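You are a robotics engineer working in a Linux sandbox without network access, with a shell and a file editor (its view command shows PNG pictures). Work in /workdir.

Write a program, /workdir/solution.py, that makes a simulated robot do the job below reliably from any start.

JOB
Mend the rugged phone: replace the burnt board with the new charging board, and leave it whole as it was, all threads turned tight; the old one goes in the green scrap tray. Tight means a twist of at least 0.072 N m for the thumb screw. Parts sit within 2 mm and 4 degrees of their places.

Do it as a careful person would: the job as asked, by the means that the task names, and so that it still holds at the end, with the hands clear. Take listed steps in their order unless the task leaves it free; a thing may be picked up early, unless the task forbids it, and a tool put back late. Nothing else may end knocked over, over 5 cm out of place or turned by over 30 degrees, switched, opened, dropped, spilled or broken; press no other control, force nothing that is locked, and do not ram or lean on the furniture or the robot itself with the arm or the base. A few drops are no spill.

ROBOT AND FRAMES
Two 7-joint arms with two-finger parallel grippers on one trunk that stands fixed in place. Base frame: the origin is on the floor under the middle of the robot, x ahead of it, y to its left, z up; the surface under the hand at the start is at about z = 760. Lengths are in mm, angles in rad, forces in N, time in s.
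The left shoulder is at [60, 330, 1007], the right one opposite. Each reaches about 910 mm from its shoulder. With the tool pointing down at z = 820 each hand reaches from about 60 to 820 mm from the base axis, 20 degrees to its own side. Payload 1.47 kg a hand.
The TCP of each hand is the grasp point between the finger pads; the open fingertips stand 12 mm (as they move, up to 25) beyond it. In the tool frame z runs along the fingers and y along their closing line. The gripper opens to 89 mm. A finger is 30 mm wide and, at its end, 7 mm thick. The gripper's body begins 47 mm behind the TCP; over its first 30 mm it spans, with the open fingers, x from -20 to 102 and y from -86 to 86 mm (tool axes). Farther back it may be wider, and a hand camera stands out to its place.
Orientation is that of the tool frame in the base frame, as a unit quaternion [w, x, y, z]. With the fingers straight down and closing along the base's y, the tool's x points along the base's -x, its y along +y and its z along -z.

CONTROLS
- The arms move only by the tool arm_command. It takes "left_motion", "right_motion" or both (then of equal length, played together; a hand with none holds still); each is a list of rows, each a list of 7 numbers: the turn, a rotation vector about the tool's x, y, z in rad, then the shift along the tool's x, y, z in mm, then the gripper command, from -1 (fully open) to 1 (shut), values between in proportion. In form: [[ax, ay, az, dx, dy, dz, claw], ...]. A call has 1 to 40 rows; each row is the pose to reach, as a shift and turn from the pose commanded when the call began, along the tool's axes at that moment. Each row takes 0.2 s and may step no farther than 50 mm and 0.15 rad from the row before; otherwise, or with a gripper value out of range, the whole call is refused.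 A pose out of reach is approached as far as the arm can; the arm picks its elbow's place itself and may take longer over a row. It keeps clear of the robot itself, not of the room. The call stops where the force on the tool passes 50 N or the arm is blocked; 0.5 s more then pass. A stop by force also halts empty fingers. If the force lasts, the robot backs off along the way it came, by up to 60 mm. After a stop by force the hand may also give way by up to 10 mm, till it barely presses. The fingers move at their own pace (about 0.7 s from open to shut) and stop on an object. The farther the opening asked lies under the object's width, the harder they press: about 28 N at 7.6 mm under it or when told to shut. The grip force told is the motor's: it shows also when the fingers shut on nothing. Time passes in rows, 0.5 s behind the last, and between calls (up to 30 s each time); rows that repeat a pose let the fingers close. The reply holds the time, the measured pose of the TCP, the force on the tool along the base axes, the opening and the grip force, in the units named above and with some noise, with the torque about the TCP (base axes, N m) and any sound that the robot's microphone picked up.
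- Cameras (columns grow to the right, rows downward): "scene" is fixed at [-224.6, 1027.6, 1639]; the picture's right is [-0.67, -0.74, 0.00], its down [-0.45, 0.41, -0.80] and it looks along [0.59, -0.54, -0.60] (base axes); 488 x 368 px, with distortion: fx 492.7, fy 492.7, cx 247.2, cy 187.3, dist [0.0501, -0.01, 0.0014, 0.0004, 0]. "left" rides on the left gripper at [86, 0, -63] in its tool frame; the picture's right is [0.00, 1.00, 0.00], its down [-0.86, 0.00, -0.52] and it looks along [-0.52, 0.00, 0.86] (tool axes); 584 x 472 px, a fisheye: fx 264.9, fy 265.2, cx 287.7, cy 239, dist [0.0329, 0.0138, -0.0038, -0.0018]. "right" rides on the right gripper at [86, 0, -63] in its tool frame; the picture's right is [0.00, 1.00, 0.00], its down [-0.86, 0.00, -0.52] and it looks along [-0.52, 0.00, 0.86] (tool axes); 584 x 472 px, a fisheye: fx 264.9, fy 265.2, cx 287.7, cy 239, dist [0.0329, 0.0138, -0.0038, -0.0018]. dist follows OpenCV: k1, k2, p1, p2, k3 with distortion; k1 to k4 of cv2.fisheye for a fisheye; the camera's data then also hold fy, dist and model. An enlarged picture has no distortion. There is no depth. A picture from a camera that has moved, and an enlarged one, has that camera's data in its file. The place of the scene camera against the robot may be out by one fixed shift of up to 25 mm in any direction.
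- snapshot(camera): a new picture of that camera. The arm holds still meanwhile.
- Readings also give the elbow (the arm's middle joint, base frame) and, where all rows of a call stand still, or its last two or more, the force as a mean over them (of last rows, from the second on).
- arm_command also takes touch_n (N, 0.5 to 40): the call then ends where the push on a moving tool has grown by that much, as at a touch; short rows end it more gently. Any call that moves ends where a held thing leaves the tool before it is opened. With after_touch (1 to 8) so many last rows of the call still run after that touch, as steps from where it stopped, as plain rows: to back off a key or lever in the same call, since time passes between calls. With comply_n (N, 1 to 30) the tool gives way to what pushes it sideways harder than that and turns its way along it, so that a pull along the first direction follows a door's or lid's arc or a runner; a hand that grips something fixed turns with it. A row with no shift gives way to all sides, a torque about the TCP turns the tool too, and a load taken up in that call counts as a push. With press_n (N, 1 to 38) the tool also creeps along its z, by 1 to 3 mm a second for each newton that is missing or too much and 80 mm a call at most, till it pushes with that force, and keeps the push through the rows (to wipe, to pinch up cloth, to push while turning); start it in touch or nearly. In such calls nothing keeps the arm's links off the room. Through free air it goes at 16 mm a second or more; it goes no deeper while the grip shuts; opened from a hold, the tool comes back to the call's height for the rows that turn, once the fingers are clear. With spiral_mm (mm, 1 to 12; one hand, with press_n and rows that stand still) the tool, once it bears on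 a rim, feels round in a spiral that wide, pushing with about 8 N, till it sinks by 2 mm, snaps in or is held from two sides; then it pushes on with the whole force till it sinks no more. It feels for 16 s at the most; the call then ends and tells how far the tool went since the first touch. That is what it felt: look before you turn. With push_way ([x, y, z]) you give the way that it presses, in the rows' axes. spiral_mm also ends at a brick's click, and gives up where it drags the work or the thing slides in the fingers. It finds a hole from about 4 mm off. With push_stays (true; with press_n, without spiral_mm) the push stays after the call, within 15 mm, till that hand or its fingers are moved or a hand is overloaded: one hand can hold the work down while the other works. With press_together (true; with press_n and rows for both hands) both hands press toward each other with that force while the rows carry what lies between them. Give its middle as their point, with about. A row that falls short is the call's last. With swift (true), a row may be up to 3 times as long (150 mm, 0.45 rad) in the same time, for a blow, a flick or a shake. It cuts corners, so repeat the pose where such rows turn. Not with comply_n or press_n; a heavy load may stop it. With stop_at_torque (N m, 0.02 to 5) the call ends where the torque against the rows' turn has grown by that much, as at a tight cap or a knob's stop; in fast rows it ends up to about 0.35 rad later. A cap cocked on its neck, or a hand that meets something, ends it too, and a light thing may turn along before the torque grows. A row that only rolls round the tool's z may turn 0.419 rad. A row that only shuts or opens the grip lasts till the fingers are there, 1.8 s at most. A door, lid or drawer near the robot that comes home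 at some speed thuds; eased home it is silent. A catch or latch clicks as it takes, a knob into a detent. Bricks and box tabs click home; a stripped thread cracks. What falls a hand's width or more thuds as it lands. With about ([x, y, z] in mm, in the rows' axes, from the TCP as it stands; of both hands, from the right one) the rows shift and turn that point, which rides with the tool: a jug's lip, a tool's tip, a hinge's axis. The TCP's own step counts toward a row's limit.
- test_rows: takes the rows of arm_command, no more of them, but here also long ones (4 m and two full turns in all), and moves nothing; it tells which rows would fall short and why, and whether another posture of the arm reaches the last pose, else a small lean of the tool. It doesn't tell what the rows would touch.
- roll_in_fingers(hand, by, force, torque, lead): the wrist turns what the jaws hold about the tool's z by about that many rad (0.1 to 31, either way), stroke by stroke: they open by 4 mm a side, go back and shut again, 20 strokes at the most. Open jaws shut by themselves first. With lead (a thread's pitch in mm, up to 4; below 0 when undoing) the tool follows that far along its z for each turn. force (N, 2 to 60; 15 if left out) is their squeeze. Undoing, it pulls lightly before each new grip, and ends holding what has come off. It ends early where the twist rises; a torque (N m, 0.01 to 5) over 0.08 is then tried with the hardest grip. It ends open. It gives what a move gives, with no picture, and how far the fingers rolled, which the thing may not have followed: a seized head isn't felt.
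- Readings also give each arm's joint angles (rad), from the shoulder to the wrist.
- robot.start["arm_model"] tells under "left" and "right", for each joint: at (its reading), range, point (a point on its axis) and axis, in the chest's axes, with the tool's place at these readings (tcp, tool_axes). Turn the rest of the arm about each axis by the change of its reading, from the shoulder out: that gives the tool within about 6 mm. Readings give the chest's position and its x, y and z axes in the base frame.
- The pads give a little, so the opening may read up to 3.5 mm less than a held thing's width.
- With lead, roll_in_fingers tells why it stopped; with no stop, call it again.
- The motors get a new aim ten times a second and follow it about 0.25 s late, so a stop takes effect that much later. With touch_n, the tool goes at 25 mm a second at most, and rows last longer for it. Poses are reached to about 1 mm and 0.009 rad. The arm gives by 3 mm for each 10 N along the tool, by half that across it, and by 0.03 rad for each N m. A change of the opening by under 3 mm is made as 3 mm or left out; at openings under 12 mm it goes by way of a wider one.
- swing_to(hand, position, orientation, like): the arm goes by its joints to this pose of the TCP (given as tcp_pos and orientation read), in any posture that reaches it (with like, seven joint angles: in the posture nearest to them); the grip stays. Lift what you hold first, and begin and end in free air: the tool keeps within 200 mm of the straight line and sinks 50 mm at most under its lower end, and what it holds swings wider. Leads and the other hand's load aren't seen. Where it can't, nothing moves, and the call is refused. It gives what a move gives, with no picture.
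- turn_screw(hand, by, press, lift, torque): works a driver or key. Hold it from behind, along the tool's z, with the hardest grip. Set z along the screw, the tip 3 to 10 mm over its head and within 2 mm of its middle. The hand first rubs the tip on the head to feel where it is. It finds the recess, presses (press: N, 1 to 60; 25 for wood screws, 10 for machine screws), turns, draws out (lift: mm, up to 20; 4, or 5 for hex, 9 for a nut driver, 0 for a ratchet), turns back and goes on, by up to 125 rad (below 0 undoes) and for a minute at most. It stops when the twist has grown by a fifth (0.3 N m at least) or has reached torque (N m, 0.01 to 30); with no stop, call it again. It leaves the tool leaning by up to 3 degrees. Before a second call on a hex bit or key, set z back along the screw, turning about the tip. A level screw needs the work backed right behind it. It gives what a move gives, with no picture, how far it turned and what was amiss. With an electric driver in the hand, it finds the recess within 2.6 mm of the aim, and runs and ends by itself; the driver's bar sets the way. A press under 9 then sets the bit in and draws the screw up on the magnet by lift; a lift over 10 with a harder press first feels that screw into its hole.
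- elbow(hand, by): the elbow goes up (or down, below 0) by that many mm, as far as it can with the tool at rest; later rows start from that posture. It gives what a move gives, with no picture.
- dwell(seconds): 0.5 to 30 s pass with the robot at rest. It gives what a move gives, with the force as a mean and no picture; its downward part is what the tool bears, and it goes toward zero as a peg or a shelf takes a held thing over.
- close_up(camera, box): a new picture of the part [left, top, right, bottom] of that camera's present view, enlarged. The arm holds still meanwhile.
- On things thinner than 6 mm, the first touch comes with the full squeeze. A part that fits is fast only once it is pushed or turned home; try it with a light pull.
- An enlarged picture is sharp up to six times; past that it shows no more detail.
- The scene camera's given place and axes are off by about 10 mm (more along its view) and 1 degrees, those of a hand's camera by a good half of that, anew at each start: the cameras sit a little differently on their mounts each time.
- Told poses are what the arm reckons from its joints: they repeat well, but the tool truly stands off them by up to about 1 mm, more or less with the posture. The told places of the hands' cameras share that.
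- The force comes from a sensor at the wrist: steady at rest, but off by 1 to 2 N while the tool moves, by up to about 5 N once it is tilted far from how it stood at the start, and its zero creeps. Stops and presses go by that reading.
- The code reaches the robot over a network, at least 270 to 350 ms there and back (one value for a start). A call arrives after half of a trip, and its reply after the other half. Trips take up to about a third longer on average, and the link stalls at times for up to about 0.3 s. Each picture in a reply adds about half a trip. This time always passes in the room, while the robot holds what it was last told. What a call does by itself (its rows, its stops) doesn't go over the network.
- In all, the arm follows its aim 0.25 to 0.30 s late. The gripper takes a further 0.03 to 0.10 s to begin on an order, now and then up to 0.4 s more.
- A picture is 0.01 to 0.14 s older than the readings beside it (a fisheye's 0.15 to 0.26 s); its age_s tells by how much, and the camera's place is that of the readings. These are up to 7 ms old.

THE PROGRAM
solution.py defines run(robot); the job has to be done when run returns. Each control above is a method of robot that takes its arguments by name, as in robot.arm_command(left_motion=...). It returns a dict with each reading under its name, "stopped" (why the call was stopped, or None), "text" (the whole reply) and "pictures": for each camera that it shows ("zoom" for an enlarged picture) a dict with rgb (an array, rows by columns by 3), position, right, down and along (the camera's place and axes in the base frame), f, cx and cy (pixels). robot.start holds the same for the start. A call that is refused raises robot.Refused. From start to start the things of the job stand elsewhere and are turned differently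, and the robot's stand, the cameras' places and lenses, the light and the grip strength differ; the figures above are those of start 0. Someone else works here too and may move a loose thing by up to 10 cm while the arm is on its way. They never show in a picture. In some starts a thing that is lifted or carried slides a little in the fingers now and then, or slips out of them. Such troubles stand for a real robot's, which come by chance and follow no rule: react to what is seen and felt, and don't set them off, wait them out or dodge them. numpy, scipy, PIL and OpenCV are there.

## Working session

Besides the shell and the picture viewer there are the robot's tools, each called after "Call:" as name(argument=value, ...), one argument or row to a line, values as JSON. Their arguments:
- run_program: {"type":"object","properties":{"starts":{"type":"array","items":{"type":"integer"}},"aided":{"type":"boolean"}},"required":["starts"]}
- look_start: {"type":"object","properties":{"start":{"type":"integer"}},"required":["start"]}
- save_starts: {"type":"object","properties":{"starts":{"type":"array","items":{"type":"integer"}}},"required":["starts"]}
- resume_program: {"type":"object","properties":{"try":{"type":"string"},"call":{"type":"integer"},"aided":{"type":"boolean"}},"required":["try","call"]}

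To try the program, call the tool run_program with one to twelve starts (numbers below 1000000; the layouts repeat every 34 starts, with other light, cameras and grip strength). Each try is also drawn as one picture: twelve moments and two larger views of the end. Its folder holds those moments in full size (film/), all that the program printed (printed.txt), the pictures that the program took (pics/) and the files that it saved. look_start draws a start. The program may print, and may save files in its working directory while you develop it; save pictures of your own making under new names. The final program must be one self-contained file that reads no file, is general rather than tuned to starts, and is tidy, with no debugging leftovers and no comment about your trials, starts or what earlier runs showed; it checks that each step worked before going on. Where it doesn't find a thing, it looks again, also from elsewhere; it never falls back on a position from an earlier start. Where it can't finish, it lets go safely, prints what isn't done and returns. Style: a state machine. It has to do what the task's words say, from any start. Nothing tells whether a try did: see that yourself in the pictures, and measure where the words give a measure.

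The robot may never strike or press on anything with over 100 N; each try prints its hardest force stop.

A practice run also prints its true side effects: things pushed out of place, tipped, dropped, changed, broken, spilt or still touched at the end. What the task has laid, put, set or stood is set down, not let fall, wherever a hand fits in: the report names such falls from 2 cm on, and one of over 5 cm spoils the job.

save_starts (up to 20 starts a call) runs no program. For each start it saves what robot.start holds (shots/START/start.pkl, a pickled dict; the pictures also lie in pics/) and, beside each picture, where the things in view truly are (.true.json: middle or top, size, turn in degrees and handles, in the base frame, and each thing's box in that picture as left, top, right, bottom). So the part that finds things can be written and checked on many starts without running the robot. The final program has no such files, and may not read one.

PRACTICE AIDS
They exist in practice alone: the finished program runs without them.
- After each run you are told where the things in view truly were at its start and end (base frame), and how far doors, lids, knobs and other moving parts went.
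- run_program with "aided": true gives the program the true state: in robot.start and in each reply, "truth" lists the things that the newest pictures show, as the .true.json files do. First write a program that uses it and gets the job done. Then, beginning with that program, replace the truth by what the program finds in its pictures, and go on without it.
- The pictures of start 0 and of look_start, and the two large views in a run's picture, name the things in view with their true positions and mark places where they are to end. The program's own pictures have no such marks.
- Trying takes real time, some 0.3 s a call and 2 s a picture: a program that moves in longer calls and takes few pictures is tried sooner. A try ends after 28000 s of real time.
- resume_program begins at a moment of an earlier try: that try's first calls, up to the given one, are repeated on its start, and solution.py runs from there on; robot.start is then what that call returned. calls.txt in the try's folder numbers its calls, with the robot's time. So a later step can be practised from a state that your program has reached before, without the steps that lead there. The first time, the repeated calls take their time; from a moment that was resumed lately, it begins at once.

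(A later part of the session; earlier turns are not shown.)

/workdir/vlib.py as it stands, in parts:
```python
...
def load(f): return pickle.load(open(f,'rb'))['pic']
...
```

```bash
cd /workdir; sed -n 330,700p src/60_job.py; cat src/90_run.py
```

```text
    def holds_torque(self, screw):
        """Does up the screw in the fingers; tells whether it stood the torque while hardly turning."""
        hand = self.right
        reply = self.robot.roll_in_fingers(hand=hand.side, by=max(screw.undone, 0) / 2 + 6, torque=TIGHT, lead=PITCH)
        stopped, rolled = hand.read(reply) or "", abs(reply["fingers rolled"])
        screw.undone -= rolled
        return "rose to the torque" in stopped and rolled < 1

    def leave_screw(self):
        self.right.grip(AROUND_HEAD)
        self.right.rise(24)

    # ------------------------------------------------------------ the phone's parts

    def take_out(self, part):
        part.pose = part.pose or self.phone.pose @ part.seat
        self.locate(self.right, part)
        if not part.lies_on_table():
            self.follow_phone(part)
            self.take(self.right, part)
            self.park(self.right)

    def follow_phone(self, part):
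        """Takes the phone's place from a part that was just seen in it, unless the part only lies on top."""
        implied = part.pose @ part.seat.inv()
        if abs(implied.p[2] - PHONE_TOP) < 3 and implied.tilt < 0.05:
            self.phone.pose = implied.at_height(PHONE_TOP).level_frame()

    def put_in(self, part):
        if not self.phone_measured:
            self.measure_phone()
        self.locate(self.right, part)
        self.take(self.right, part)
        self.phone_measured = False
        self.insert(part)
        if part is not self.shell:
            self.measure_phone()
        self.locate(self.right, part)
        error = (self.phone.pose @ part.seat).inv() @ part.pose
        if np.linalg.norm(error.p[:2]) > 1.4 or abs(error.p[2]) > 1.0 or error.angle * max(part.size) > 1.5:
            raise Setback(f"the {part.name} does not sit in its place")

    def insert(self, part):
        """Lowers the held part into its place, feeling round for the opening if it lands on a rim."""
        hand, seat = self.right, self.phone.pose @ part.seat
        self.carry(hand, seat)
        for _ in range(3):
            self.remeasure_hold(hand)
            high = self.lower_onto(seat)
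            if high > part.leeway:
                high -= hand.feel_round(3, 4)
            if -3 < high < part.leeway:
                return self.release(hand, seat)
            hand.rise(part.entry + 6 - min(high, part.entry), pace=3)
        hand.rise(20, pace=4)
        raise Setback(f"the {part.name} does not go in")

    def lower_onto(self, seat):
        """Lowers the held part till it touches; tells how far over its seat it then is."""
        hand = self.right
        target = seat @ hand.hold.inv()
        rim = target.moved(hand.load.entry * UP)
        if not hand.move(rim.moved(5.5 * UP), rim.moved(3 * UP), pace=2.5, touch_n=5):
            hand.move(target.moved(-4 * UP), pace=1.2, touch_n=4)
        hand.check_load()
        return hand.pose.p[2] - target.p[2]

    def board_grip(self):
        """The grip whose lean lets the right hand reach the board's place in the phone."""
        usual, other = BOARD_END_GRIPS
        return usual if self.right_reaches(self.phone.pose @ self.new_board.seat, usual, 17) else other

    def measure_closed_phone(self):
        self.locate(self.right, self.shell)
        self.follow_phone(self.shell)

    def measure_phone(self):
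        """Measures the open phone by its main board and its two brass posts."""
        hand, phone = self.right, self.phone
        hand.opening = max(hand.opening, 55)
        for back in (0, 120, 220):
            if back:
                hand.go(self.over_phone(back))
                phone.pose = self.hunt(hand, phone, back) or phone.pose
                phone.pose = phone.pose.at_height(PHONE_TOP).level_frame()
            hand.travel(self.over_phone(0), CLEAR - 10)
            views = [hand.close_up(phone.pose((x, 0, -5)), radius) for x, radius in ((-64, 32), (77, 14))]
            pose, agreement = fit(views, PHONE_PATTERN, phone.pose, LEVEL, (3, 2, 1.2, 0.6))
            if agreement > 0.7:
                phone.pose, self.phone_measured = pose, True
                return
        raise Setback("the phone is not in sight")

    def over_phone(self, extra):
        return self.within_reach(self.right, self.phone.pose @ Pose((20, 0, 68 + extra), pointing_down(0)))

    # ------------------------------------------------------------ the scrap tray

    def in_tray(self, board):
        corners = (self.tray.inv() @ board.pose)(raised(rectangle(-12, 12, -24, 24), 0))
        return (np.abs(corners[:, :2]) < TRAY_ROOM + 7).all() and corners[:, 2].max() < -5

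    def carry_to_tray(self, hand):
        """Carries the held board over the tray, which is measured afresh there; gives the pose to lay it down."""
        target = self.place_in_tray(hand)
        for _ in range(3):
            self.carry_to(hand, target)
            self.remeasure_hold(hand)
            self.look_at_tray(hand)
            before, target = target, self.place_in_tray(hand)
            if np.linalg.norm(target.p - before.p) < 30:
                self.carry_to(hand, target)
                return target
        raise Setback("the scrap tray does not stay in its place")

    def look_at_tray(self, hand):
        for higher, reach in ((0, 30), (70, 130), (110, 200)):
            if higher:
                hand.go(self.within_reach(hand, hand.aim.moved(higher * UP)), pace=30)
            tray = find_tray(hand.snapshot(), self.tray.p, reach)
            if tray:
                self.tray = tray
                return
        raise Setback("the scrap tray is not in sight")

    def place_in_tray(self, hand):
        """A tool pose that lays the held board on the tray's floor with the fingers clear of the walls."""
        half = hand.width / 2
        fingers = np.array([(x, side * (half + out), tip_length(hand.width) - up)
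                            for x in (-15, 15) for side in (-1, 1) for out, up in ((11, 0), (15, 24))])
        board = hand.hold(raised(rectangle(-12, 12, -24, 24), -6))
        options = []
        for lean in np.radians(np.arange(0, 41, 4)):
            for yaw in np.radians(np.arange(90, 271, 10)):
                axes = pointing_down(yaw, lean)
                points = np.vstack([fingers, board]) @ axes.T @ self.tray.R
                low, high = points.min(0), points.max(0)
                spare = TRAY_ROOM - (high - low)[:2] / 2
                inward = (hand.shoulder - self.tray.p) @ self.tray.R
                middle = np.clip(inward[:2], -1, 1) * np.maximum(spare - 14, 0) - (low + high)[:2] / 2
                target = Pose(self.tray((*middle, TRAY_FLOOR - TRAY_RIM - low[2])), axes)
                if spare.min() > 5 and hand.reaches(target.moved(45 * UP), 10):
                    askew = abs(wrap(yaw - np.pi - hand.bearing(target.p)))
                    options.append(((target @ hand.hold).tilt + 0.15 * askew - 0.02 * min(spare.min(), 14), target))
        if not options:
            self.scrapper = self.left if hand is self.right else self.right
            raise Setback(f"the scrap tray is beyond the {hand.side} hand's reach")
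        return min(options, key=lambda option: option[0])[1]

    # ------------------------------------------------------------ seeing

    def sight_shell(self, hand, guess, sightings):
        """Adds a view of the shell, if it is there. To a camera that is not calibrated it may seem higher or lower."""
        view = hand.close_up(guess.p, 95)
        for higher in (0, 10, -10):
            pose = self.shell.match(view, guess.moved(higher * UP), 30, EITHER_WAY)
            if pose and abs(pose.p[2] - PHONE_TOP) < 35 and pose.tilt < 0.08:
                sightings.append((view, pose))
                return True
        return False

    def hunt(self, hand, part, reach):
        """Looks round the place where a part was last seen, from where the hand is."""
        frame = Pose(part.pose.p if part is self.phone else (*part.pose.p[:2], TABLE + part.height + 8))
        others = [other.pose.p for other in self.parts if other is not part and other.pose]
        for guess in part.guesses(hand.close_up(frame.p, reach + part.radius), frame, reach):
            if part.size[0] < 20 and any(np.linalg.norm(guess.p - other) < 15 for other in others):
                continue
            pose = part.match(hand.close_up(guess.p, part.radius + 12), guess, 12, EITHER_WAY)
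            if pose and pose.tilt < 0.6:
                return pose
        return None

    def locate(self, hand, part):
        """Takes the hand over a part and measures it. If it is gone, searches from farther and farther off."""
        for back in (0, 110, 210, None):
            if back is None:
                self.search_bench(hand, part)
            elif back:
                hand.go(self.backed_off(hand, part, back))
                pose = self.hunt(hand, part, back + 20)
                if not pose:
                    continue
                part.pose = pose
            hand.opening = self.grasp_of(hand, part)[1].opening
            hand.travel(self.backed_off(hand, part, 0), CLEAR - 15)
            view = hand.close_up(part.pose.p, part.radius + 8)
            pose = part.measure(view, part.pose, 8) or self.hunt(hand, part, 45)
            if pose:
                part.pose = pose
                return
        raise Setback(f"the {part.name} is not in sight")

    def search_bench(self, hand, part):
        """Searches for a part with the right hand's camera from each outlook over the bench."""
        self.left.retire()
        last = part.pose
        for outlook in OUTLOOKS:
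            self.right.travel(self.right.looking_from(np.array(outlook), FROM_ABOVE), CLEAR)
            for ahead in (-70, 130):
                part.pose = Pose((outlook[0] + ahead, outlook[1] + (120 if outlook[1] > 0 else 0), last.p[2]))
                part.pose = self.hunt(self.right, part, 170)
                if part.pose:
                    if hand is self.left:
                        self.right.retire()
                    return
        part.pose = last
        raise Setback(f"the {part.name} is nowhere in sight")

    # ------------------------------------------------------------ handling

    def grasp_of(self, hand, part):
        """The tool's pose for taking a part where it lies, and the grip."""
        lying = part.pose
        if lying.tilt < 0.1 or abs(lying.tilt - part.rest.tilt) < 0.1:
            lying = lying.level_frame() @ Pose(R=part.rest.R if lying.tilt > 0.1 else None)
        if hand is self.right:
            return lying @ part.grip.pose, part.grip
        half_turn = Pose(R=rot("z", np.pi if (lying.p - hand.shoulder) @ lying.R[:, 1] < 0 else 0))
        for lean in np.radians(np.arange(27.5, 50, 2.5)):
            grip = board_side_grip(lean)
            grasp = lying @ half_turn @ grip.pose
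            if hand.reaches(grasp, 12) and hand.reaches(grasp.moved(55 * UP), 12):
                break
        return grasp, grip

    def backed_off(self, hand, part, extra):
        """A pose over a part's grasp from which the camera sees it."""
        return self.within_reach(hand, self.grasp_of(hand, part)[0].moved(52 * UP).nudged([0, 0, -extra, 0, 0, 0]))

    def within_reach(self, hand, pose):
        for _ in range(40):
            if hand.reaches(pose):
                break
            pose = pose.moved(0.01 * (hand.shoulder - pose.p) * (1, 1, 0))
        return pose

    def right_reaches(self, pose, grip, spare=25):
        return self.right.reaches((pose @ grip.pose).moved(60 * UP), spare)

    def take(self, hand, part):
        """Takes a part that was just measured and lifts it a little."""
        grasp, grip = self.grasp_of(hand, part)
        hand.go(grasp.moved(36 * UP))
        if not hand.move(grasp.moved(5 * UP), pace=8, touch_n=6):
            hand.sink(5, touch=4, pace=1.5)
        if hand.pose.p[2] > grasp.p[2] + 2.5:
            hand.rise(40)
            raise Setback(f"the fingers met something over the {part.name}")
        hand.grip(grip.width - 12)
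        if abs(hand.width - grip.width) > 2.5:
            hand.grip(grip.opening)
            hand.rise(40)
            raise Setback(f"the fingers missed the {part.name}")
        hold = hand.pose.inv() @ part.pose
        hand.load, hand.held_by, hand.hold = part, grip, Pose(hold.p * (1, 0, 1), hold.R)
        hand.rise(12, pace=3)

    def known_things(self, but=None):
        things = [(part.pose, part.room) for part in (self.phone, *self.parts) if part.pose and part is not but]
        return things + [(pose, size) for pose, size in ((self.tray, TRAY_SIZE), (self.spare_tray, (75, 50))) if pose]

    def carry(self, hand, goal):
        self.carry_to(hand, goal @ hand.hold.inv())

    def carry_to(self, hand, target):
        """Carries the held part low over the bench till the tool stands above a target."""
        part = hand.load
        ceiling = PHONE_TOP + (22 if hand is self.left or part in self.screws else 8)
        if self.bench.crosses_clutter(hand.pose.p, target.p, part.radius + 25, self.known_things()):
            ceiling = PHONE_TOP + 45
        height = ceiling + part.height - (target.R @ hand.hold.p)[2]
        hand.travel(target.at_height(height), height, pace=30)

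    def remeasure_hold(self, hand):
        """Looks at how the part now sits in the fingers."""
        view = hand.close_up(hand.pose(hand.hold.p), hand.load.radius + 10)
        pose = hand.load.measure(view, hand.pose @ hand.hold, 10, HELD)
        if pose:
            hand.hold = hand.pose.inv() @ pose

    def parking_place(self, hand, part):
        """A bare place where the part, held as it is, can be set down and taken again.

        The best ones lie close by, at the front of the table, away from the equipment along its back.
        """
        taken, options = self.known_things(part), []
        for yaw in np.radians(np.arange(-180, 180, 22.5)):
            places, merit = self.bench.spots(part.room + 6, yaw, taken)
            goals = Pose(places, rot("z", yaw)) @ part.rest
            tools = (goals @ hand.hold.inv(), goals @ part.grip.pose)
            usable = hand.reaches(tools[0].moved(60 * UP), 12) & self.right_reaches(goals, part.grip)
            usable &= hand.turns_to(tools[0]) & self.right.turns_to(tools[1]) & (places[:, 1] < self.tray.p[1])
            way = sum(np.linalg.norm(places - end, axis=1) for end in (hand.pose.p, self.phone.pose.p))
            merit = merit - 0.5 * way - 1.2 * places[:, 0] - 40 * np.linalg.norm(tools[0].R - hand.pose.R)
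            if usable.any():
                best = np.argmax(np.where(usable, merit, -np.inf))
                options.append((merit[best], Pose(goals.p[best], goals.R)))
        if not options:
            raise Setback(f"there is no bare place for the {part.name}")
        return max(options, key=lambda option: option[0])[1]

    def park(self, hand):
        goal = self.parking_place(hand, hand.load)
        try:
            self.carry(hand, goal)
            self.remeasure_hold(hand)
            self.set_down(hand, goal @ hand.hold.inv(), goal)
        except Setback:
            if hand.load:
                self.bench.rule_out(goal.p)
            raise

    def set_down(self, hand, target, goal=None):
        """Lowers the held part onto the surface at a tool pose and lets go."""
        leeway = 3 + self.bench.refusals
        touched = hand.move(target.moved(8 * UP), pace=8, touch_n=4)
        hand.check_load()
        if not (touched or hand.sink(16, touch=3, pace=1.5)) or hand.pose.p[2] > target.p[2] + leeway:
            hand.rise(40)
            raise Setback(f"there is no level footing for the {hand.load.name}")
        self.release(hand, goal or hand.pose @ hand.hold)

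    def let_down(self, hand):
        """Lowers the held part onto whatever is under it and lets go."""
        if not hand.sink(hand.pose.p[2] - TABLE, touch=4, pace=4):
            raise Setback(f"there is nothing under the {hand.load.name}")
        self.release(hand, hand.pose @ hand.hold)

    def release(self, hand, place):
        hand.load.pose, hand.load = place, None
        hand.grip(hand.held_by.opening)
        hand.rise(52, pace=15)
def run(robot):
    Repair(robot).run()
```

```bash
cd /workdir; cat dev.py lg.sh pv.py build.py ed.py; ls runs | grep 026; ls runs/026_start80 | head -30
```

```text
# ================================================================ DEV HARNESS (not part of the final program)
import pickle as _pk, time as _time, traceback as _tb
_LOG = open('log.txt', 'a', buffering=1)
np.set_printoptions(precision=2, suppress=True, linewidth=220)
def log(*a): print(*a, file=_LOG)
def ps(p): return 'None' if p is None else '%s yaw %.2f tilt %.2f' % (p.p, np.degrees(p.yaw), np.degrees(p.tilt))
def six(m): return '%s %s' % (m.p, np.degrees(Rotation.from_matrix(m.R).as_rotvec()))
class Spy:
    def __init__(s, robot):
        s._r = robot; s.start = robot.start; s.Refused = robot.Refused; s.n = N0; s.truth = {}
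    def __getattr__(s, name):
        def call(**kw):
            try: rep = getattr(s._r, name)(**kw)
            except s._r.Refused as e:
                log('  REFUSED', name, e); raise
            s.n += 1
            if s.n > N0 + 800: raise RuntimeError('too many calls')
            h = kw.get('hand') or kw.get('camera') or ('left' if 'left_motion' in kw else 'right')
            if 'pictures' in rep and rep['pictures'] and name in ('snapshot', 'close_up'):
                pic = list(rep['pictures'].values())[0]
                _pk.dump({'pic': pic, 'hand': h}, open('p%03d.pkl' % s.n, 'wb'))
                log('  #%d %s %s' % (s.n, name, kw.get('box', '')))
            else:
                rows = kw.get(h + '_motion'); opt = {k: v for k, v in kw.items() if not k.endswith('_motion')}
                ex = {k: v for k, v in rep.items() if not k.startswith(('left', 'right', 'chest', 'head')) and k not in ('pictures', 'truth', 'text', 'time_s', 'stopped')}
                log('  #%d t%.0f %s %s%s %s -> %s F%s Mz %.2f w%.1f/%.0f j7 %.2f %s %s' % (s.n, rep['time_s'], h[0], name if not rows else '%dr' % len(rows), np.array(rows[-1]) if rows else '', opt or '',
                    rep[h + '_tcp_pos'], rep.get(h + '_mean force', rep[h + '_ft_force']), rep[h + '_moment'][2], rep[h + '_width'], rep[h + '_finger_force'], rep[h + '_joint angles'][6], (rep['stopped'] or '')[:150].replace('the force on the tool changed by as much as', 'F'), ex or ''))
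                odd = [l for l in rep['text'].split('\n') if not l.startswith(('left', 'right', 'chest', 'head', 'time_s', 'stopped in row', 'truth'))]
                if odd: log('      TEXT', ' | '.join(odd)[:400])
                if rows and len(rows) > 5 and np.linalg.norm(rows[-1][3:6]) > 90 or odd: log('      JOINTS', rep[h + '_joint angles'], rep[h + '_elbow'])
            t = rep.get('truth')
            if t:
                for x in (t['things'] if isinstance(t, dict) else t):
                    if 'centre' in x and any(k in x['name'] for k in ('board', 'speaker', 'battery', 'shell', 'screw', 'phone', 'tray')):
                        key = x['name'] + (str(int(x['centre'][1] // 60)) if 'screw' in x['name'] else '')
                        val = (x['centre'], x.get('yaw'), x.get('tilt'))
                        if s.truth.get(key) != val: s.truth[key] = val; log('      TRUE', x['name'], *val)
            return rep
        return call
def _plain(o):
    if isinstance(o, Pose): return ('POSE', o.p.tolist(), o.R.tolist())
    if isinstance(o, np.ndarray): return ('ARR', o.tolist(), str(o.dtype))
    if isinstance(o, Part): return ('PART', o.name)
    if isinstance(o, (list, tuple)): return ('SEQ', [_plain(x) for x in o])
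    if isinstance(o, (np.floating, np.integer)): return o.item()
    return o
def _dump(job):
    d = {}
    for k, v in vars(job).items():
        if k == 'scrapper': continue
        if isinstance(v, Hand): d[k] = {a: _plain(getattr(v, a)) for a in ('mount', 'eye', 'opening', 'load', 'hold', 'pose', 'width', 'wrist', 'swivel', 'aim', 'readings', 'force', 'at_rest')}; d[k]['lens'] = {a: _plain(b) for a, b in v.lens.items() if a != 'rgb'}
        elif isinstance(v, Part): d[k] = {a: _plain(getattr(v, a)) for a in ('pose', 'spot') if hasattr(v, a)}
        elif k == 'screws': d['SCREWS'] = [{a: _plain(b) for a, b in vars(x).items() if a in ('pose', 'fast', 'tight', 'undone', 'lies')} for x in v]
        elif isinstance(v, Bench): d[k] = {a: _plain(b) for a, b in vars(v).items()}
        elif k in ('tray', 'spare_tray', 'free', 'tight', 'phone_measured'): d[k] = _plain(v)
        elif k == 'undone': d[k] = ('RAW', {a: float(b) for a, b in v.items()})
    return d
def _load(job, d):
    parts = {p.name: p for p in job.parts}
    def back(o):
        if isinstance(o, tuple):
            return {'RAW': lambda: o[1], 'POSE': lambda: Pose(o[1], o[2]), 'ARR': lambda: np.array(o[1], o[2]), 'PART': lambda: parts[o[1]], 'SEQ': lambda: [back(x) for x in o[1]]}[o[0]]()
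        return o
    for k, v in d.items():
        if k == 'SCREWS':
            for x, y in zip(job.screws, v):
                for a, b in y.items(): setattr(x, a, back(b))
            continue
        if k == 'bench': job.bench = Bench.__new__(Bench)
            for a, b in v.items():
                if a == 'lens': b = {x: back(y) for x, y in b.items()}; b['rgb'] = np.zeros((472, 584, 3), np.uint8); setattr(getattr(job, k), a, b)
                else: setattr(getattr(job, k), a, back(b))
        else: setattr(job, k, back(v))
def _fix(job):
    if job.phone.pose: job.old_board.grip = job.new_board.grip = job.board_grip()
    for h in (job.left, job.right):
        if h.load: h.held_by = h.load.grip if h is job.right else board_side_grip(0)
def _trace(cls, name, show):
    f = getattr(cls, name)
    def g(*a, **k):
        r = f(*a, **k); log('   ', name, show(r, *a, **k)); return r
    setattr(cls, name, g)
_fit = fit
def fit(views, pattern, pose, *a, **k):
    r = _fit(views, pattern, pose, *a, **k); log('      fit', ps(r[0]), '%.2f' % r[1]); return r
_sd = search_discs
def search_discs(*a, **k):
    r = _sd(*a, **k); log('      discs', ' '.join('%.2f %s' % (l, p.p) for l, p in r)); return r
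_sm = solve_mount
def solve_mount(*a):
    r = _sm(*a); log('    mount', six(r[0]), 'pose', ps(r[1]), '%.2f' % r[2]); return r
_print = print
def run(robot):
    spy = Spy(robot)
    if SAVED:
        import zlib, base64
        d = _pk.loads(zlib.decompress(base64.b64decode(SAVED)))
        st = dict(robot.start); st['pictures'] = {}
        for h in ('left', 'right'):
            st['pictures'][h] = dict(rgb=np.zeros((472, 584, 3), np.uint8), position=[0, 0, 0], right=[1, 0, 0], down=[0, 1, 0], along=[0, 0, 1])
            for k, v in (('_orientation', [0, 0, 1, 0]), ('_tcp_pos', [0, 0, 0]), ('_width', 0), ('_ft_force', [0, 0, 0]), ('_moment', [0, 0, 0]), ('_joint angles', [0] * 7)): st.setdefault(h + k, v)
        spy.start = st
    job = Repair(spy)
    if SAVED: _load(job, d); _fix(job)
    step = job.step
    def traced(state):
        log('STATE', state.name, 'after call', spy.n)
        _pk.dump(_dump(job), open('state_%03d_%s.pkl' % (spy.n, state.name), 'wb'))
        if state.name == STOP: return State.DONE
        try: return step(state)
        except Exception as e:
            log('SETBACK', type(e).__name__, e)
            if not isinstance(e, Setback): log(_tb.format_exc())
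            raise
    job.step = traced
    if 'experiment' in globals(): return experiment(job, spy)
    job.run(*([State[FIRST]] if FIRST else []))
#!/bin/bash
# lg.sh RUN "from pattern" nlines "regex of TRUE things to keep" [width]
awk -v s="$2" 'index($0,s){f=1} f' runs/$1/log.txt | grep -v "TEXT head\|JOINTS" | awk -v k="${4:-NONE}" '!/TRUE/ || $0 ~ k' | sed -e 's/  */ /g' -e 's/\[ /[/g' -e 's/ \]/]/g' -e 's/-0\. /0 /g' -e 's/\b0\. /0 /g' -e 's/stopped in row \([0-9]*\).*F was asked.*/TOUCH\1/' -e "s/{'touch_n': \([0-9.]*\)}/T\1/" -e 's/(right hand)//' -e "s/{'head.*//" -e 's/\.0\b//g' -e 's/ Mz [-0-9.]*//' -e 's/ j7 [-0-9.]*//' | cut -c1-${5:-150} | head -${3:-60}
"""pv.py RUN n n n ... -> montage of the program's pictures in v/a.png"""
import sys,pickle,cv2,numpy as np
ims=[]
for a in sys.argv[1:]:
    if '_' in a: run=a; continue
    im=np.ascontiguousarray(np.asarray(pickle.load(open('runs/%s/p%03d.pkl'%(run,int(a)),'rb'))['pic']['rgb'])[...,::-1])
    im=cv2.resize(im,(int(im.shape[1]*430/im.shape[0]),430),interpolation=cv2.INTER_AREA); cv2.putText(im,a,(4,16),0,.6,(0,255,255),2); ims.append(im)
rows=[np.hstack(ims[i:i+3]) for i in range(0,len(ims),3)]; W=max(r.shape[1] for r in rows)
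cv2.imwrite('v/a.png',np.vstack([np.pad(r,((0,0),(0,W-r.shape[1]),(0,0))) for r in rows]))
"""build.py final | build.py dev [stop=STATE] [from=runs/X/state_N_STATE.pkl] [x=file]"""
import sys,glob,re,zlib,base64
a=dict(x.split('=') for x in sys.argv[2:])
src=''
for f in sorted(glob.glob('/workdir/src/*.py')): src+=('\n\n' if src else '')+open(f).read().strip('\n')+'\n'
if sys.argv[1]=='dev':
    saved,n0,first='',0,None
    if 'from' in a:
        saved=base64.b64encode(zlib.compress(open(a['from'],'rb').read())).decode()
        m=re.search(r'state_(\d+)_(\w+)\.pkl',a['from']); n0=int(m[1]); first=a.get('first',m[2])
    src+=open('/workdir/dev.py').read()+f'\nSAVED={saved!r}\nN0={n0}\nFIRST={first!r}\nSTOP={a.get("stop")!r}\n'
    if 'x' in a: src+=open(a['x']).read()
compile(src,'solution.py','exec')
open('/workdir/solution.py','w').write(src); print(len(src.splitlines()),'lines')
def sub(p,a,b):
    s=open(p).read(); assert s.count(a)==1,(p,a,s.count(a)); open(p,'w').write(s.replace(a,b))
def between(p,a,b,new):
    s=open(p).read(); i=s.index(a); j=s.index(b,i); open(p,'w').write(s[:i]+new+s[j:])
V,M,P,H,B,J=['src/%s.py'%n for n in '10_vision 20_match 30_parts 40_hand 50_bench 60_job'.split()]
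026_start37
026_start40
026_start50
026_start55
026_start68
026_start76
026_start78
026_start80
calls.txt
film
film.png
log.txt
p006.pkl
p008.pkl
p010.pkl
p012.pkl
p014.pkl
p016.pkl
p018.pkl
p020.pkl
p023.pkl
p026.pkl
p031.pkl
p034.pkl
p043.pkl
p044.pkl
p045.pkl
p051.pkl
p057.pkl
p063.pkl
p069.pkl
pics
printed.txt
solution.py
state_000_SURVEY.pkl
state_020_CALIBRATE.pkl
state_031_FETCH_BOARD.pkl
state_040_FETCH_BOARD.pkl
```

```bash
cd /workdir; ./lg.sh 026_start80 "STATE FETCH_BOARD" 45 "new|spare|charging" 170; python3 pv.py 026_start80 34 43 44 45 51
```

```text
STATE FETCH_BOARD after call 31
 #32 t69 l 10r[0.17 0.04 -0.36 -27.26 -364.64 129.13 0.19] -> [782.3, 133.3, 849.6] F[-1, 0.1, -0.1] w35.6/0 
 #33 t70 l 2r[0 0 0 0 0 0 0.19] -> [782.3, 132.4, 850.8] F[-0.73, 0.37, -0.07] w35.6/0 
 #34 close_up [233, 242, 340, 349]
 fit [788.49 140.53 777.26] yaw -93.40 tilt 0.86 0.96
 fit [788.49 140.53 777.26] yaw -93.40 tilt 0.86 0.96
 fit [788.46 140.55 777.] yaw -93.41 tilt 0.00 1.00
 #35 t72 l 1r[-0.03 0 0.05 -3.59 -7.65 15.83 0.19] -> [786.7, 141.1, 834.9] F[-0.5, 0.4, 0.1] w35.6/0 
 #36 t74 l 4r[0 0 0 -14.36 0.1 27.43 0.19] T6 -> [786.6, 141.1, 804.5] F[-0.5, 0.3, 0.3] w35.6/0 
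 #37 t76 l 4r[0 0 0 -2.31 0 4.43 0.19] T4 -> [785.6, 140.4, 799.3] F[-0.5, 0.2, 0.2] w35.6/0 
 #38 t77 l 1r[0 0 0 0 0 0 0.73] -> [785.7, 140.5, 799.5] F[-0.49, 0.09, 0.26] w24/28 
 TRUE charging board [789, 141, 774] -93 0
 #39 t79 l 5r[0 0 0 5.54 -0.02 -10.64 0.73] -> [786.1, 139.7, 811.2] F[-0.3, 0.7, 0.1] w24/28 
 TRUE charging board [789, 140, 786] -93 0
 #40 t81 l 11r[-0.33 0 0.65 -8.01 263.32 -69.44 0.73] -> [771.3, 67.8, 868.7] F[-0.1, 0.8, -0.1] w11.6/0 stopped in row 5 (left hand): the held thing left the tool; the c
 TRUE charging board [787, 114, 767] -101 0
SETBACK Setback the new board slipped out of the fingers
STATE FETCH_BOARD after call 40
 #41 t82 l 2r[0 0 0 24.22 0 -45.58 0.19] -> [772.2, 67.3, 920.1] F[-0.4, 0.2, -0.6] w35.6/0 
 #42 t83 l 2r[0 0 0 0 0 0 0.19] -> [772.4, 67.6, 920.2] F[-0.54, 0.3, -0.22] w35.6/0 
 #43 close_up [234, 242, 340, 348]
 #44 close_up [212, 195, 364, 348]
 #45 close_up [195, 231, 277, 313]
 fit [786.94 114.72 767.4] yaw -101.96 tilt 3.24 1.00
 fit [786.94 114.72 767.4] yaw -101.95 tilt 3.23 1.00
 #46 t87 l 3r[0.03 0 -0.05 -43.64 -49.56 83.88 0.19] -> [784.4, 114.2, 825.7] F[-0.6, 0.5, 0.2] w35.6/0 
 #47 t90 l 4r[0 0 0 -14.3 -0.25 27.55 0.19] T6 -> [785.6, 115, 802.8] F[-0.6, 0.7, 0.9] w35.6/0 TOUCH4
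 TRUE charging board [788, 114, 767] -101 0
 #48 t92 l 3r[0 0 0 18.66 0.1 -35.38 0.19] -> [785.5, 115.7, 842.3] F[-0.6, 0.3, 0.2] w35.6/0 
SETBACK Setback the fingers met something over the new board
STATE FETCH_BOARD after call 48
 #49 t93 l 1r[0 0 0 -1.11 0.33 0.58 0.19] -> [784, 114.6, 841.5] F[-0.5, 0.5, 0.1] w35.6/0 
 #50 t94 l 2r[0 0 0 0 0 0 0.19] -> [784, 115, 841.3] F[-0.51, 0.47, 0.08] w35.6/0 
 #51 close_up [234, 240, 340, 347]
 fit [787.52 114.33 769.86] yaw -101.01 tilt 0.65 1.00
 fit [787.52 114.33 769.86] yaw -101.01 tilt 0.66 1.00
 #52 t96 l 1r[0.01 0 -0.01 -5.36 0.06 12.41 0.19] -> [785.1, 115.3, 828.1] F[-0.2, 0.4, 0.6] w35.6/0 
 #53 t98 l 4r[0 0 0 -14.28 0.12 27.54 0.19] T6 -> [785.4, 115.1, 802.7] F[-0.9, 0.4, 0.8] w35.6/0 TOUCH4
 TRUE charging board [789, 113, 767] -101 0
 TRUE spare part tray [782, 105, 767] -93 0
 #54 t99 l 3r[0 0 0 18.73 0.09 -35.34 0.19] -> [785.7, 114.4, 842.5] F[-0.7, 0.1, 0.5] w35.6/0 
SETBACK Setback the fingers met something over the new board
STATE FETCH_BOARD after call 54
 #55 t100 l 1r[0 0 0 0.46 0.04 -1.31 0.19] -> [785.8, 115, 843.7] F[-0.6, 0.2, 0.1] w35.6/0 
 #56 t102 l 2r[0 0 0 0 0 0 0.19] -> [785.7, 114.9, 843.6] F[-0.24, 0.1, 0.19] w35.6/0 
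```

View /workdir/v/a.png

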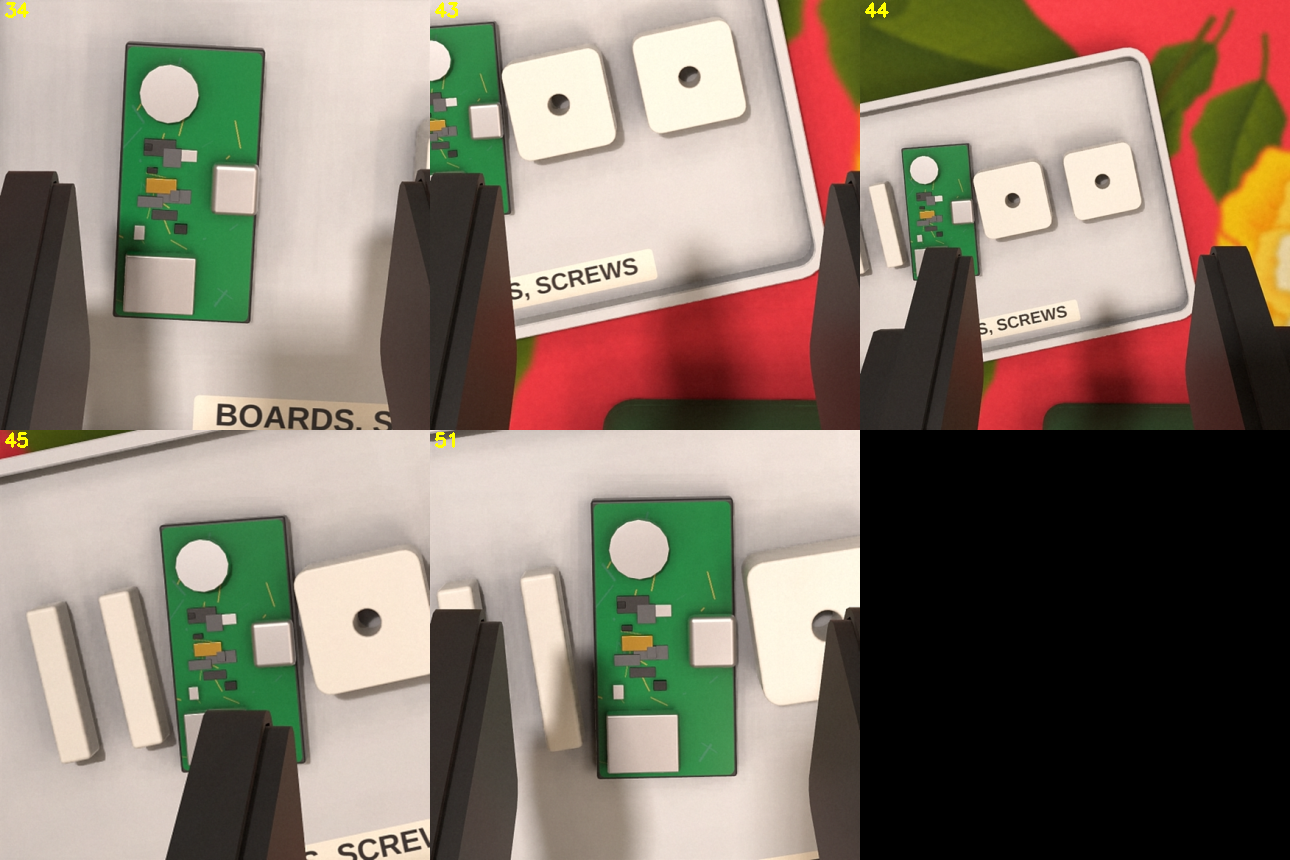

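```bash
cd /workdir; cat runs/026_start80/printed.txt | tail -20; grep -n "left the tool" runs/*/log.txt | cut -c1-400; for r in 76 78 40; do echo == $r; grep -n -B12 "SETBACK" runs/026_start$r/log.txt | grep -v "TEXT head\|JOINTS" | sed 's/  */ /g' | cut -c1-190 | head -24; done
```

```text
While fetching the new board: the new board slipped out of the fingers
While fetching the new board: the fingers met something over the new board
While fetching the new board: the fingers met something over the new board
While fetching the new board: the fingers met something over the new board
While fetching the new board: the fingers met something over the new board
While fetching the new board: the fingers met something over the new board
Not done: fetching the new board; taking out the thumb screws; taking off the back shell; taking out the battery; taking out the speaker; putting the burnt board in the scrap tray; fitting the new board; fitting the speaker; fitting the battery; fitting the back shell; starting the thumb screws; tightening the thumb screws
runs/011_start0/log.txt:146:  #122 t297 r 13r[  -0.      0.01    0.45 -263.91 -181.18  -47.47    0.91]  -> [540.4, -1.2, 837.2] F[-0.5, -0.1, 0.4] Mz 0.00 w4.1/0 j7 -0.81 stopped in row 1 (right hand): the held thing left the tool; the commanded pose is now the measured one {'stopped in row 1 (right hand)': 'the held thing left the tool; the commanded pose is now the measured one'}
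runs/026_start80/log.txt:106:  #40 t81 l 11r[ -0.33   0.     0.65  -8.01 263.32 -69.44   0.73]  -> [771.3, 67.8, 868.7] F[-0.1, 0.8, -0.1] Mz -0.04 w11.6/0 j7 -0.27 stopped in row 5 (left hand): the held thing left the tool; the commanded pose is now the measured one {'stopped in row 5 (left hand)': 'the held thing left the tool; the commanded pose is now the measured one'}
== 76
394- #190 t405 r 2r[ 0. 0. 0. 0. 0. 0. -0.26] -> [516.1, -98.7, 838.6] F[0.31, 0.11, -0.16] Mz 0.03 w56.0/0 j7 -1.51 
395- #191 close_up [235, 226, 333, 325]
396- fit [ 516.13 -100.38 766.25] yaw -89.66 tilt 1.98 0.95
397- fit [ 516.13 -100.38 766.25] yaw -89.66 tilt 1.98 0.95
398- fit [ 516.13 -100.42 766. ] yaw -90.00 tilt 0.00 0.92
399- #192 t406 r 1r[ 0. 0. -0. -3.99 -0.21 15.42 -0.26] -> [515.9, -97.2, 823.0] F[0.3, 0.1, 0.0] Mz 0.02 w56.0/0 j7 -1.52 
400- #193 t408 r 4r[ 0. 0. -0. -10.61 0.02 29.03 -0.26] {'touch_n': 6} -> [516.2, -97.7, 792.6] F[0.1, 0.2, 0.0] Mz 0.02 w56.0/0 j7 -1.54 
401- TRUE charging board [579.0, -117.0, 763.0] -90.0 0
402- #194 t410 r 4r[ 0. 0. 0. -1.71 -0. 4.7 -0.26] {'touch_n': 4} -> [516.3, -97.7, 787.7] F[0.3, -0.2, 0.2] Mz 0.02 w56.0/0 j7 -1.55 
403- #195 t412 r 1r[0. 0. 0. 0. 0. 0. 0.19] -> [516.5, -97.7, 788.2] F[-0.28, -0.71, 1.99] Mz 0.04 w36.0/0 j7 -1.54 
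404- #196 t413 r 1r[ 0. 0. 0. 0. 0. 0. -0.26] -> [515.8, -97.4, 787.0] F[0.05, -0.07, 0.42] Mz -0.01 w56.0/0 j7 -1.55 
405- #197 t414 r 3r[ 0. 0. 0. 13.7 0.04 -37.58 -0.26] -> [516.1, -97.7, 827.6] F[0.5, 0.2, -0.3] Mz 0.03 w56.0/0 j7 -1.52 
406:SETBACK Setback the fingers missed the new board
== 78
109- #41 t82 l 2r[0. 0. 0. 0. 0. 0. 0.73] -> [506.4, -58.2, 867.3] F[-1.08, 0.01, 0.3] Mz 0.00 w23.9/28 j7 0.29 
110- TRUE charging board [508.0, -58.0, 839.0] -90.0 1
111- #42 close_up [210, 240, 365, 396]
112- fit [508.41 -57.37 842.91] yaw -90.24 tilt 0.39 0.93
113- fit [508.41 -57.37 842.9 ] yaw -90.24 tilt 0.39 0.93
114- fit [509.03 -57.39 844.56] yaw -90.30 tilt 0.28 0.76
115- #43 t87 l 9r[ 0.01 -0. -0. -33.23 0.56 61.68 0.73] {'touch_n': 4} -> [505.7, -58.7, 797.7] F[-1.0, 0.2, 0.6] Mz -0.01 w23.9/28 j7 0.25 
116- TRUE charging board [508.0, -59.0, 769.0] -90.0 3
117- #44 t89 l 11r[ 0. 0. 0. -7.31 0.12 14.23 0.73] {'touch_n': 3} -> [506.1, -58.2, 793.3] F[-1.1, 0.0, 1.4] Mz 0.00 w23.9/28 j7 0.25 stopped in row 6 (left hand): F was asked; the commande
118- TRUE charging board [508.0, -58.0, 764.0] -90.0 2
119- #45 t90 l 3r[ 0. 0. 0. 18.26 -0.31 -35.59 0.73] -> [505.9, -58.8, 833.3] F[-1.0, 0.0, 0.2] Mz 0.00 w23.9/28 j7 0.29 
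120- TRUE charging board [508.0, -59.0, 804.0] -90.0 2
121:SETBACK Setback there is no level footing for the new board
== 40
111- fit [ 512.06 -324.78 846.07] yaw -112.18 tilt 6.83 0.79
112- fit [ 512.24 -324.88 847.53] yaw -112.22 tilt 0.51 0.76
113- #43 t84 l 10r[ 0.04 0. 0.03 -34.5 3.5 64.2 0.73] {'touch_n': 4} -> [508.4, -327.9, 795.9] F[-0.1, -0.3, 0.1] Mz 0.01 w24.2/28 j7 0.48 
114- TRUE charging board [511.0, -328.0, 771.0] -113.0 2
115- #44 t87 l 11r[ 0. 0. 0. -7.45 0.71 14.14 0.73] {'touch_n': 3} -> [508.6, -327.9, 789.9] F[0.5, -0.1, 0.5] Mz 0.01 w24.2/28 j7 0.48 stopped in row 8 (left hand): F was asked; the command
116- TRUE charging board [511.0, -328.0, 765.0] -113.0 2
117- #45 t88 l 1r[0. 0. 0. 0. 0. 0. 0.19] -> [508.6, -327.9, 789.8] F[0.25, -0.2, 0.07] Mz -0.01 w35.9/0 j7 0.48 
118- TRUE charging board [511.0, -328.0, 763.0] -113.0 0
119- #46 t90 l 4r[ 0. 0. 0. 24.2 -2.27 -45.97 0.19] -> [507.9, -328.2, 842.4] F[0.5, -0.5, -0.2] Mz 0.01 w35.9/0 j7 0.46 
120- #47 t91 l 1r[ 0. 0. 0. 12.84 -1.2 -24.4 0.19] -> [507.9, -328.8, 869.9] F[0.0, -0.6, -0.2] Mz 0.03 w35.9/0 j7 0.47 
121- #48 t93 l 21r[ -0.32 -0.38 1.06 -319.29 -565.83 -331.91 -1. ] -> [495.8, -327.9, 884.3] F[0.4, -0.3, -0.2] Mz 0.01 w88.9/0 j7 0.45 
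123:SETBACK Setback the left hand did not get there (it fell short)
124-STATE FETCH_BOARD after call 48
125- #49 t95 l 2r[-0.03 -0. -0.03 -9.83 -6.28 45.11 0.19] -> [510.3, -325.3, 840.2] F[0.5, -0.5, -0.1] Mz 0.01 w35.9/0 j7 0.44 
126- #50 t96 l 2r[0. 0. 0. 0. 0. 0. 0.19] -> [510.4, -325.2, 840.2] F[0.4, -0.42, -0.07] Mz 0.02 w35.9/0 j7 0.44 
127- #51 close_up [234, 234, 340, 340]
128- fit [ 510.74 -326.86 762.7 ] yaw -112.92 tilt 2.68 1.00
129- fit [ 510.74 -326.86 762.7 ] yaw -112.92 tilt 2.68 1.00
130- #52 t98 l 1r[ 0. 0. 0. 13.58 -0.01 -26.38 0.19] -> [510.1, -325.3, 870.5] F[0.4, -0.5, 0.2] Mz 0.01 w35.9/0 j7 0.44 
131- #53 t100 l 21r[ -0.28 -0.4 1.08 -306.83 -560.47 -347.86 -1. ] -> [488.7, -324.4, 894.2] F[0.1, -0.5, -0.1] Mz 0.03 w88.9/0 j7 0.43 
133:SETBACK Setback the left hand did not get there (it fell short)
134-STATE FETCH_BOARD after call 53
135- #54 t101 l 2r[-0. 0. 0.01 -9.39 -6.13 59.74 0.19] -> [508.5, -326.4, 836.8] F[0.2, -0.5, 0.0] Mz 0.01 w35.5/0 j7 0.42 
136- #55 t103 l 2r[0. 0. 0. 0. 0. 0. 0.19] -> [508.5, -326.3, 836.8] F[0.2, -0.32, -0.05] Mz 0.00 w35.5/0 j7 0.42 
```

```bash
cd /workdir; sed -n 121,123p runs/026_start40/log.txt | cut -c1-700; grep -A3 "#47 t91" runs/026_start40/log.txt | cut -c1-600 | tail -2; awk 'NR>=406 && NR<=430' runs/026_start76/log.txt | grep -v "TEXT head\|JOINTS" | sed 's/  */ /g' | cut -c1-150
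```

```text
  #48 t93 l 21r[  -0.32   -0.38    1.06 -319.29 -565.83 -331.91   -1.  ]  -> [495.8, -327.9, 884.3] F[0.4, -0.3, -0.2] Mz 0.01 w88.9/0 j7 0.45  
      JOINTS [-1.705, -1.255, 2.112, 0.785, 0.717, 1.014, 0.45] [143.0, 52.1, 1072.0]
SETBACK Setback the left hand did not get there (it fell short)
      JOINTS [-1.705, -1.255, 2.112, 0.785, 0.717, 1.014, 0.45] [143.0, 52.1, 1072.0]
SETBACK Setback the left hand did not get there (it fell short)
SETBACK Setback the fingers missed the new board
STATE BOARD_IN after call 197
 #198 t416 r 1r[ 0. 0. -0. 4.29 -0.01 -11.17 -0.26] -> [516.4, -97.1, 839.5] F[0.2, 0.1, -0.3] Mz 0.02 w56.0/0 j7 -1.51 
 #199 t417 r 2r[ 0. 0. 0. 0. 0. 0. -0.26] -> [516.4, -97.1, 839.4] F[0.29, 0.16, -0.32] Mz 0.02 w56.0/0 j7 -1.51 
 #200 close_up [235, 227, 333, 325]
 #201 close_up [182, 169, 386, 373]
 #202 close_up [294, 228, 401, 336]
 fit [ 569.11 -102.73 792.3 ] yaw 100.13 tilt 22.82 0.41
 fit [ 580.17 -116.33 762.02] yaw 106.52 tilt 6.33 0.41
 #203 close_up [292, 240, 398, 346]
 fit [ 582.18 -119.12 757.06] yaw 111.03 tilt 4.08 0.44
 fit [ 578.27 -114.23 767.6 ] yaw 106.55 tilt 17.77 0.41
 #204 close_up [169, 237, 276, 343]
 fit [ 473.84 -106.41 773.69] yaw -79.28 tilt 0.80 0.12
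 fit [ 471.45 -102.01 769.61] yaw -100.23 tilt 15.09 0.13
 #205 close_up [295, 246, 401, 352]
 fit [ 575.65 -114.54 779.33] yaw 120.05 tilt 12.36 0.38
 fit [ 570.48 -106.18 783.7 ] yaw 111.90 tilt 4.69 0.35
 #206 t423 r 3r[ -0. -0. -0. -0.03 -0.1 -110.05 -0.26] -> [515.6, -135.5, 942.0] F[-0.2, 0.0, -0.6] Mz 0.00 w56.0/0 j7 -1.52 
 #207 t424 r 2r[ 0. 0. 0. 0. 0. 0. -0.26] -> [516.0, -135.2, 942.3] F[-0.08, 0.05, -0.28] Mz -0.01 w56.0/0 j7 -1.52 
 #208 close_up [145, 64, 425, 345]
 #209 close_up [305, 189, 378, 262]
 fit [ 579.9 -116.88 765.43] yaw -89.99 tilt 1.50 1.00
 fit [ 579.89 -116.88 765.43] yaw -89.99 tilt 1.50 1.00
 #210 t428 r 4r[ -0. -0. -0. -15.47 63.88 104.71 -0.26] -> [580.5, -113.0, 838.6] F[0.4, 0.2, 0.3] Mz 0.00 w56.0/0 j7 -1.50 
```

```bash
cd /workdir; python3 - <<'E'
import json,glob
d=json.load(open(sorted(glob.glob('shots/12/pics/*left*.true.json')+glob.glob('shots/12/*left*.true.json')+glob.glob('shots/12/**/*scene*.true.json',recursive=True))[-1]))
for t in (d['things'] if isinstance(d,dict) else d): print({k:v for k,v in t.items() if k!='box'})
E
```

```text
{'name': 'phone holder', 'centre': [633.0, -202.0, 769.0], 'size': [210.0, 112.0, 19.0], 'yaw': -75.0, 'tilt': 0, 'foot_top_z': [760.0, 779.0]}
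{'name': 'rugged phone', 'centre': [633.0, -202.0, 783.0], 'size': [172.0, 76.0, 21.0], 'yaw': -75.0, 'tilt': 0, 'foot_top_z': [772.0, 793.0]}
{'name': 'charging board', 'centre': [789.0, 140.0, 774.0], 'size': [24.0, 48.0, 6.0], 'yaw': -93.0, 'tilt': 0, 'foot_top_z': [771.0, 777.0]}
{'name': 'back shell', 'centre': [633.0, -202.0, 794.0], 'size': [172.0, 76.0, 26.0], 'yaw': -75.0, 'tilt': 0, 'foot_top_z': [781.0, 807.0]}
{'name': 'thumb screw', 'centre': [613.0, -127.0, 797.0], 'size': [14.0, 14.0, 16.0], 'yaw': -75.0, 'tilt': 0, 'foot_top_z': [789.0, 805.0]}
{'name': 'thumb screw', 'centre': [654.0, -276.0, 797.0], 'size': [14.0, 14.0, 16.0], 'yaw': -75.0, 'tilt': 0, 'foot_top_z': [789.0, 805.0]}
{'name': 'green scrap tray', 'top': [631.0, 68.0, 764.0], 'size': [116.0, 86.0], 'yaw': 164.0}
{'name': 'scrap tray', 'centre': [631.0, 68.0, 772.0], 'size': [130.0, 100.0, 24.0], 'yaw': 164.0, 'tilt': 0, 'foot_top_z': [760.0, 784.0]}
{'name': 'spare part tray', 'centre': [781.0, 105.0, 767.0], 'size': [150.0, 100.0, 14.0], 'yaw': -93.0, 'tilt': 0, 'foot_top_z': [760.0, 774.0]}
```

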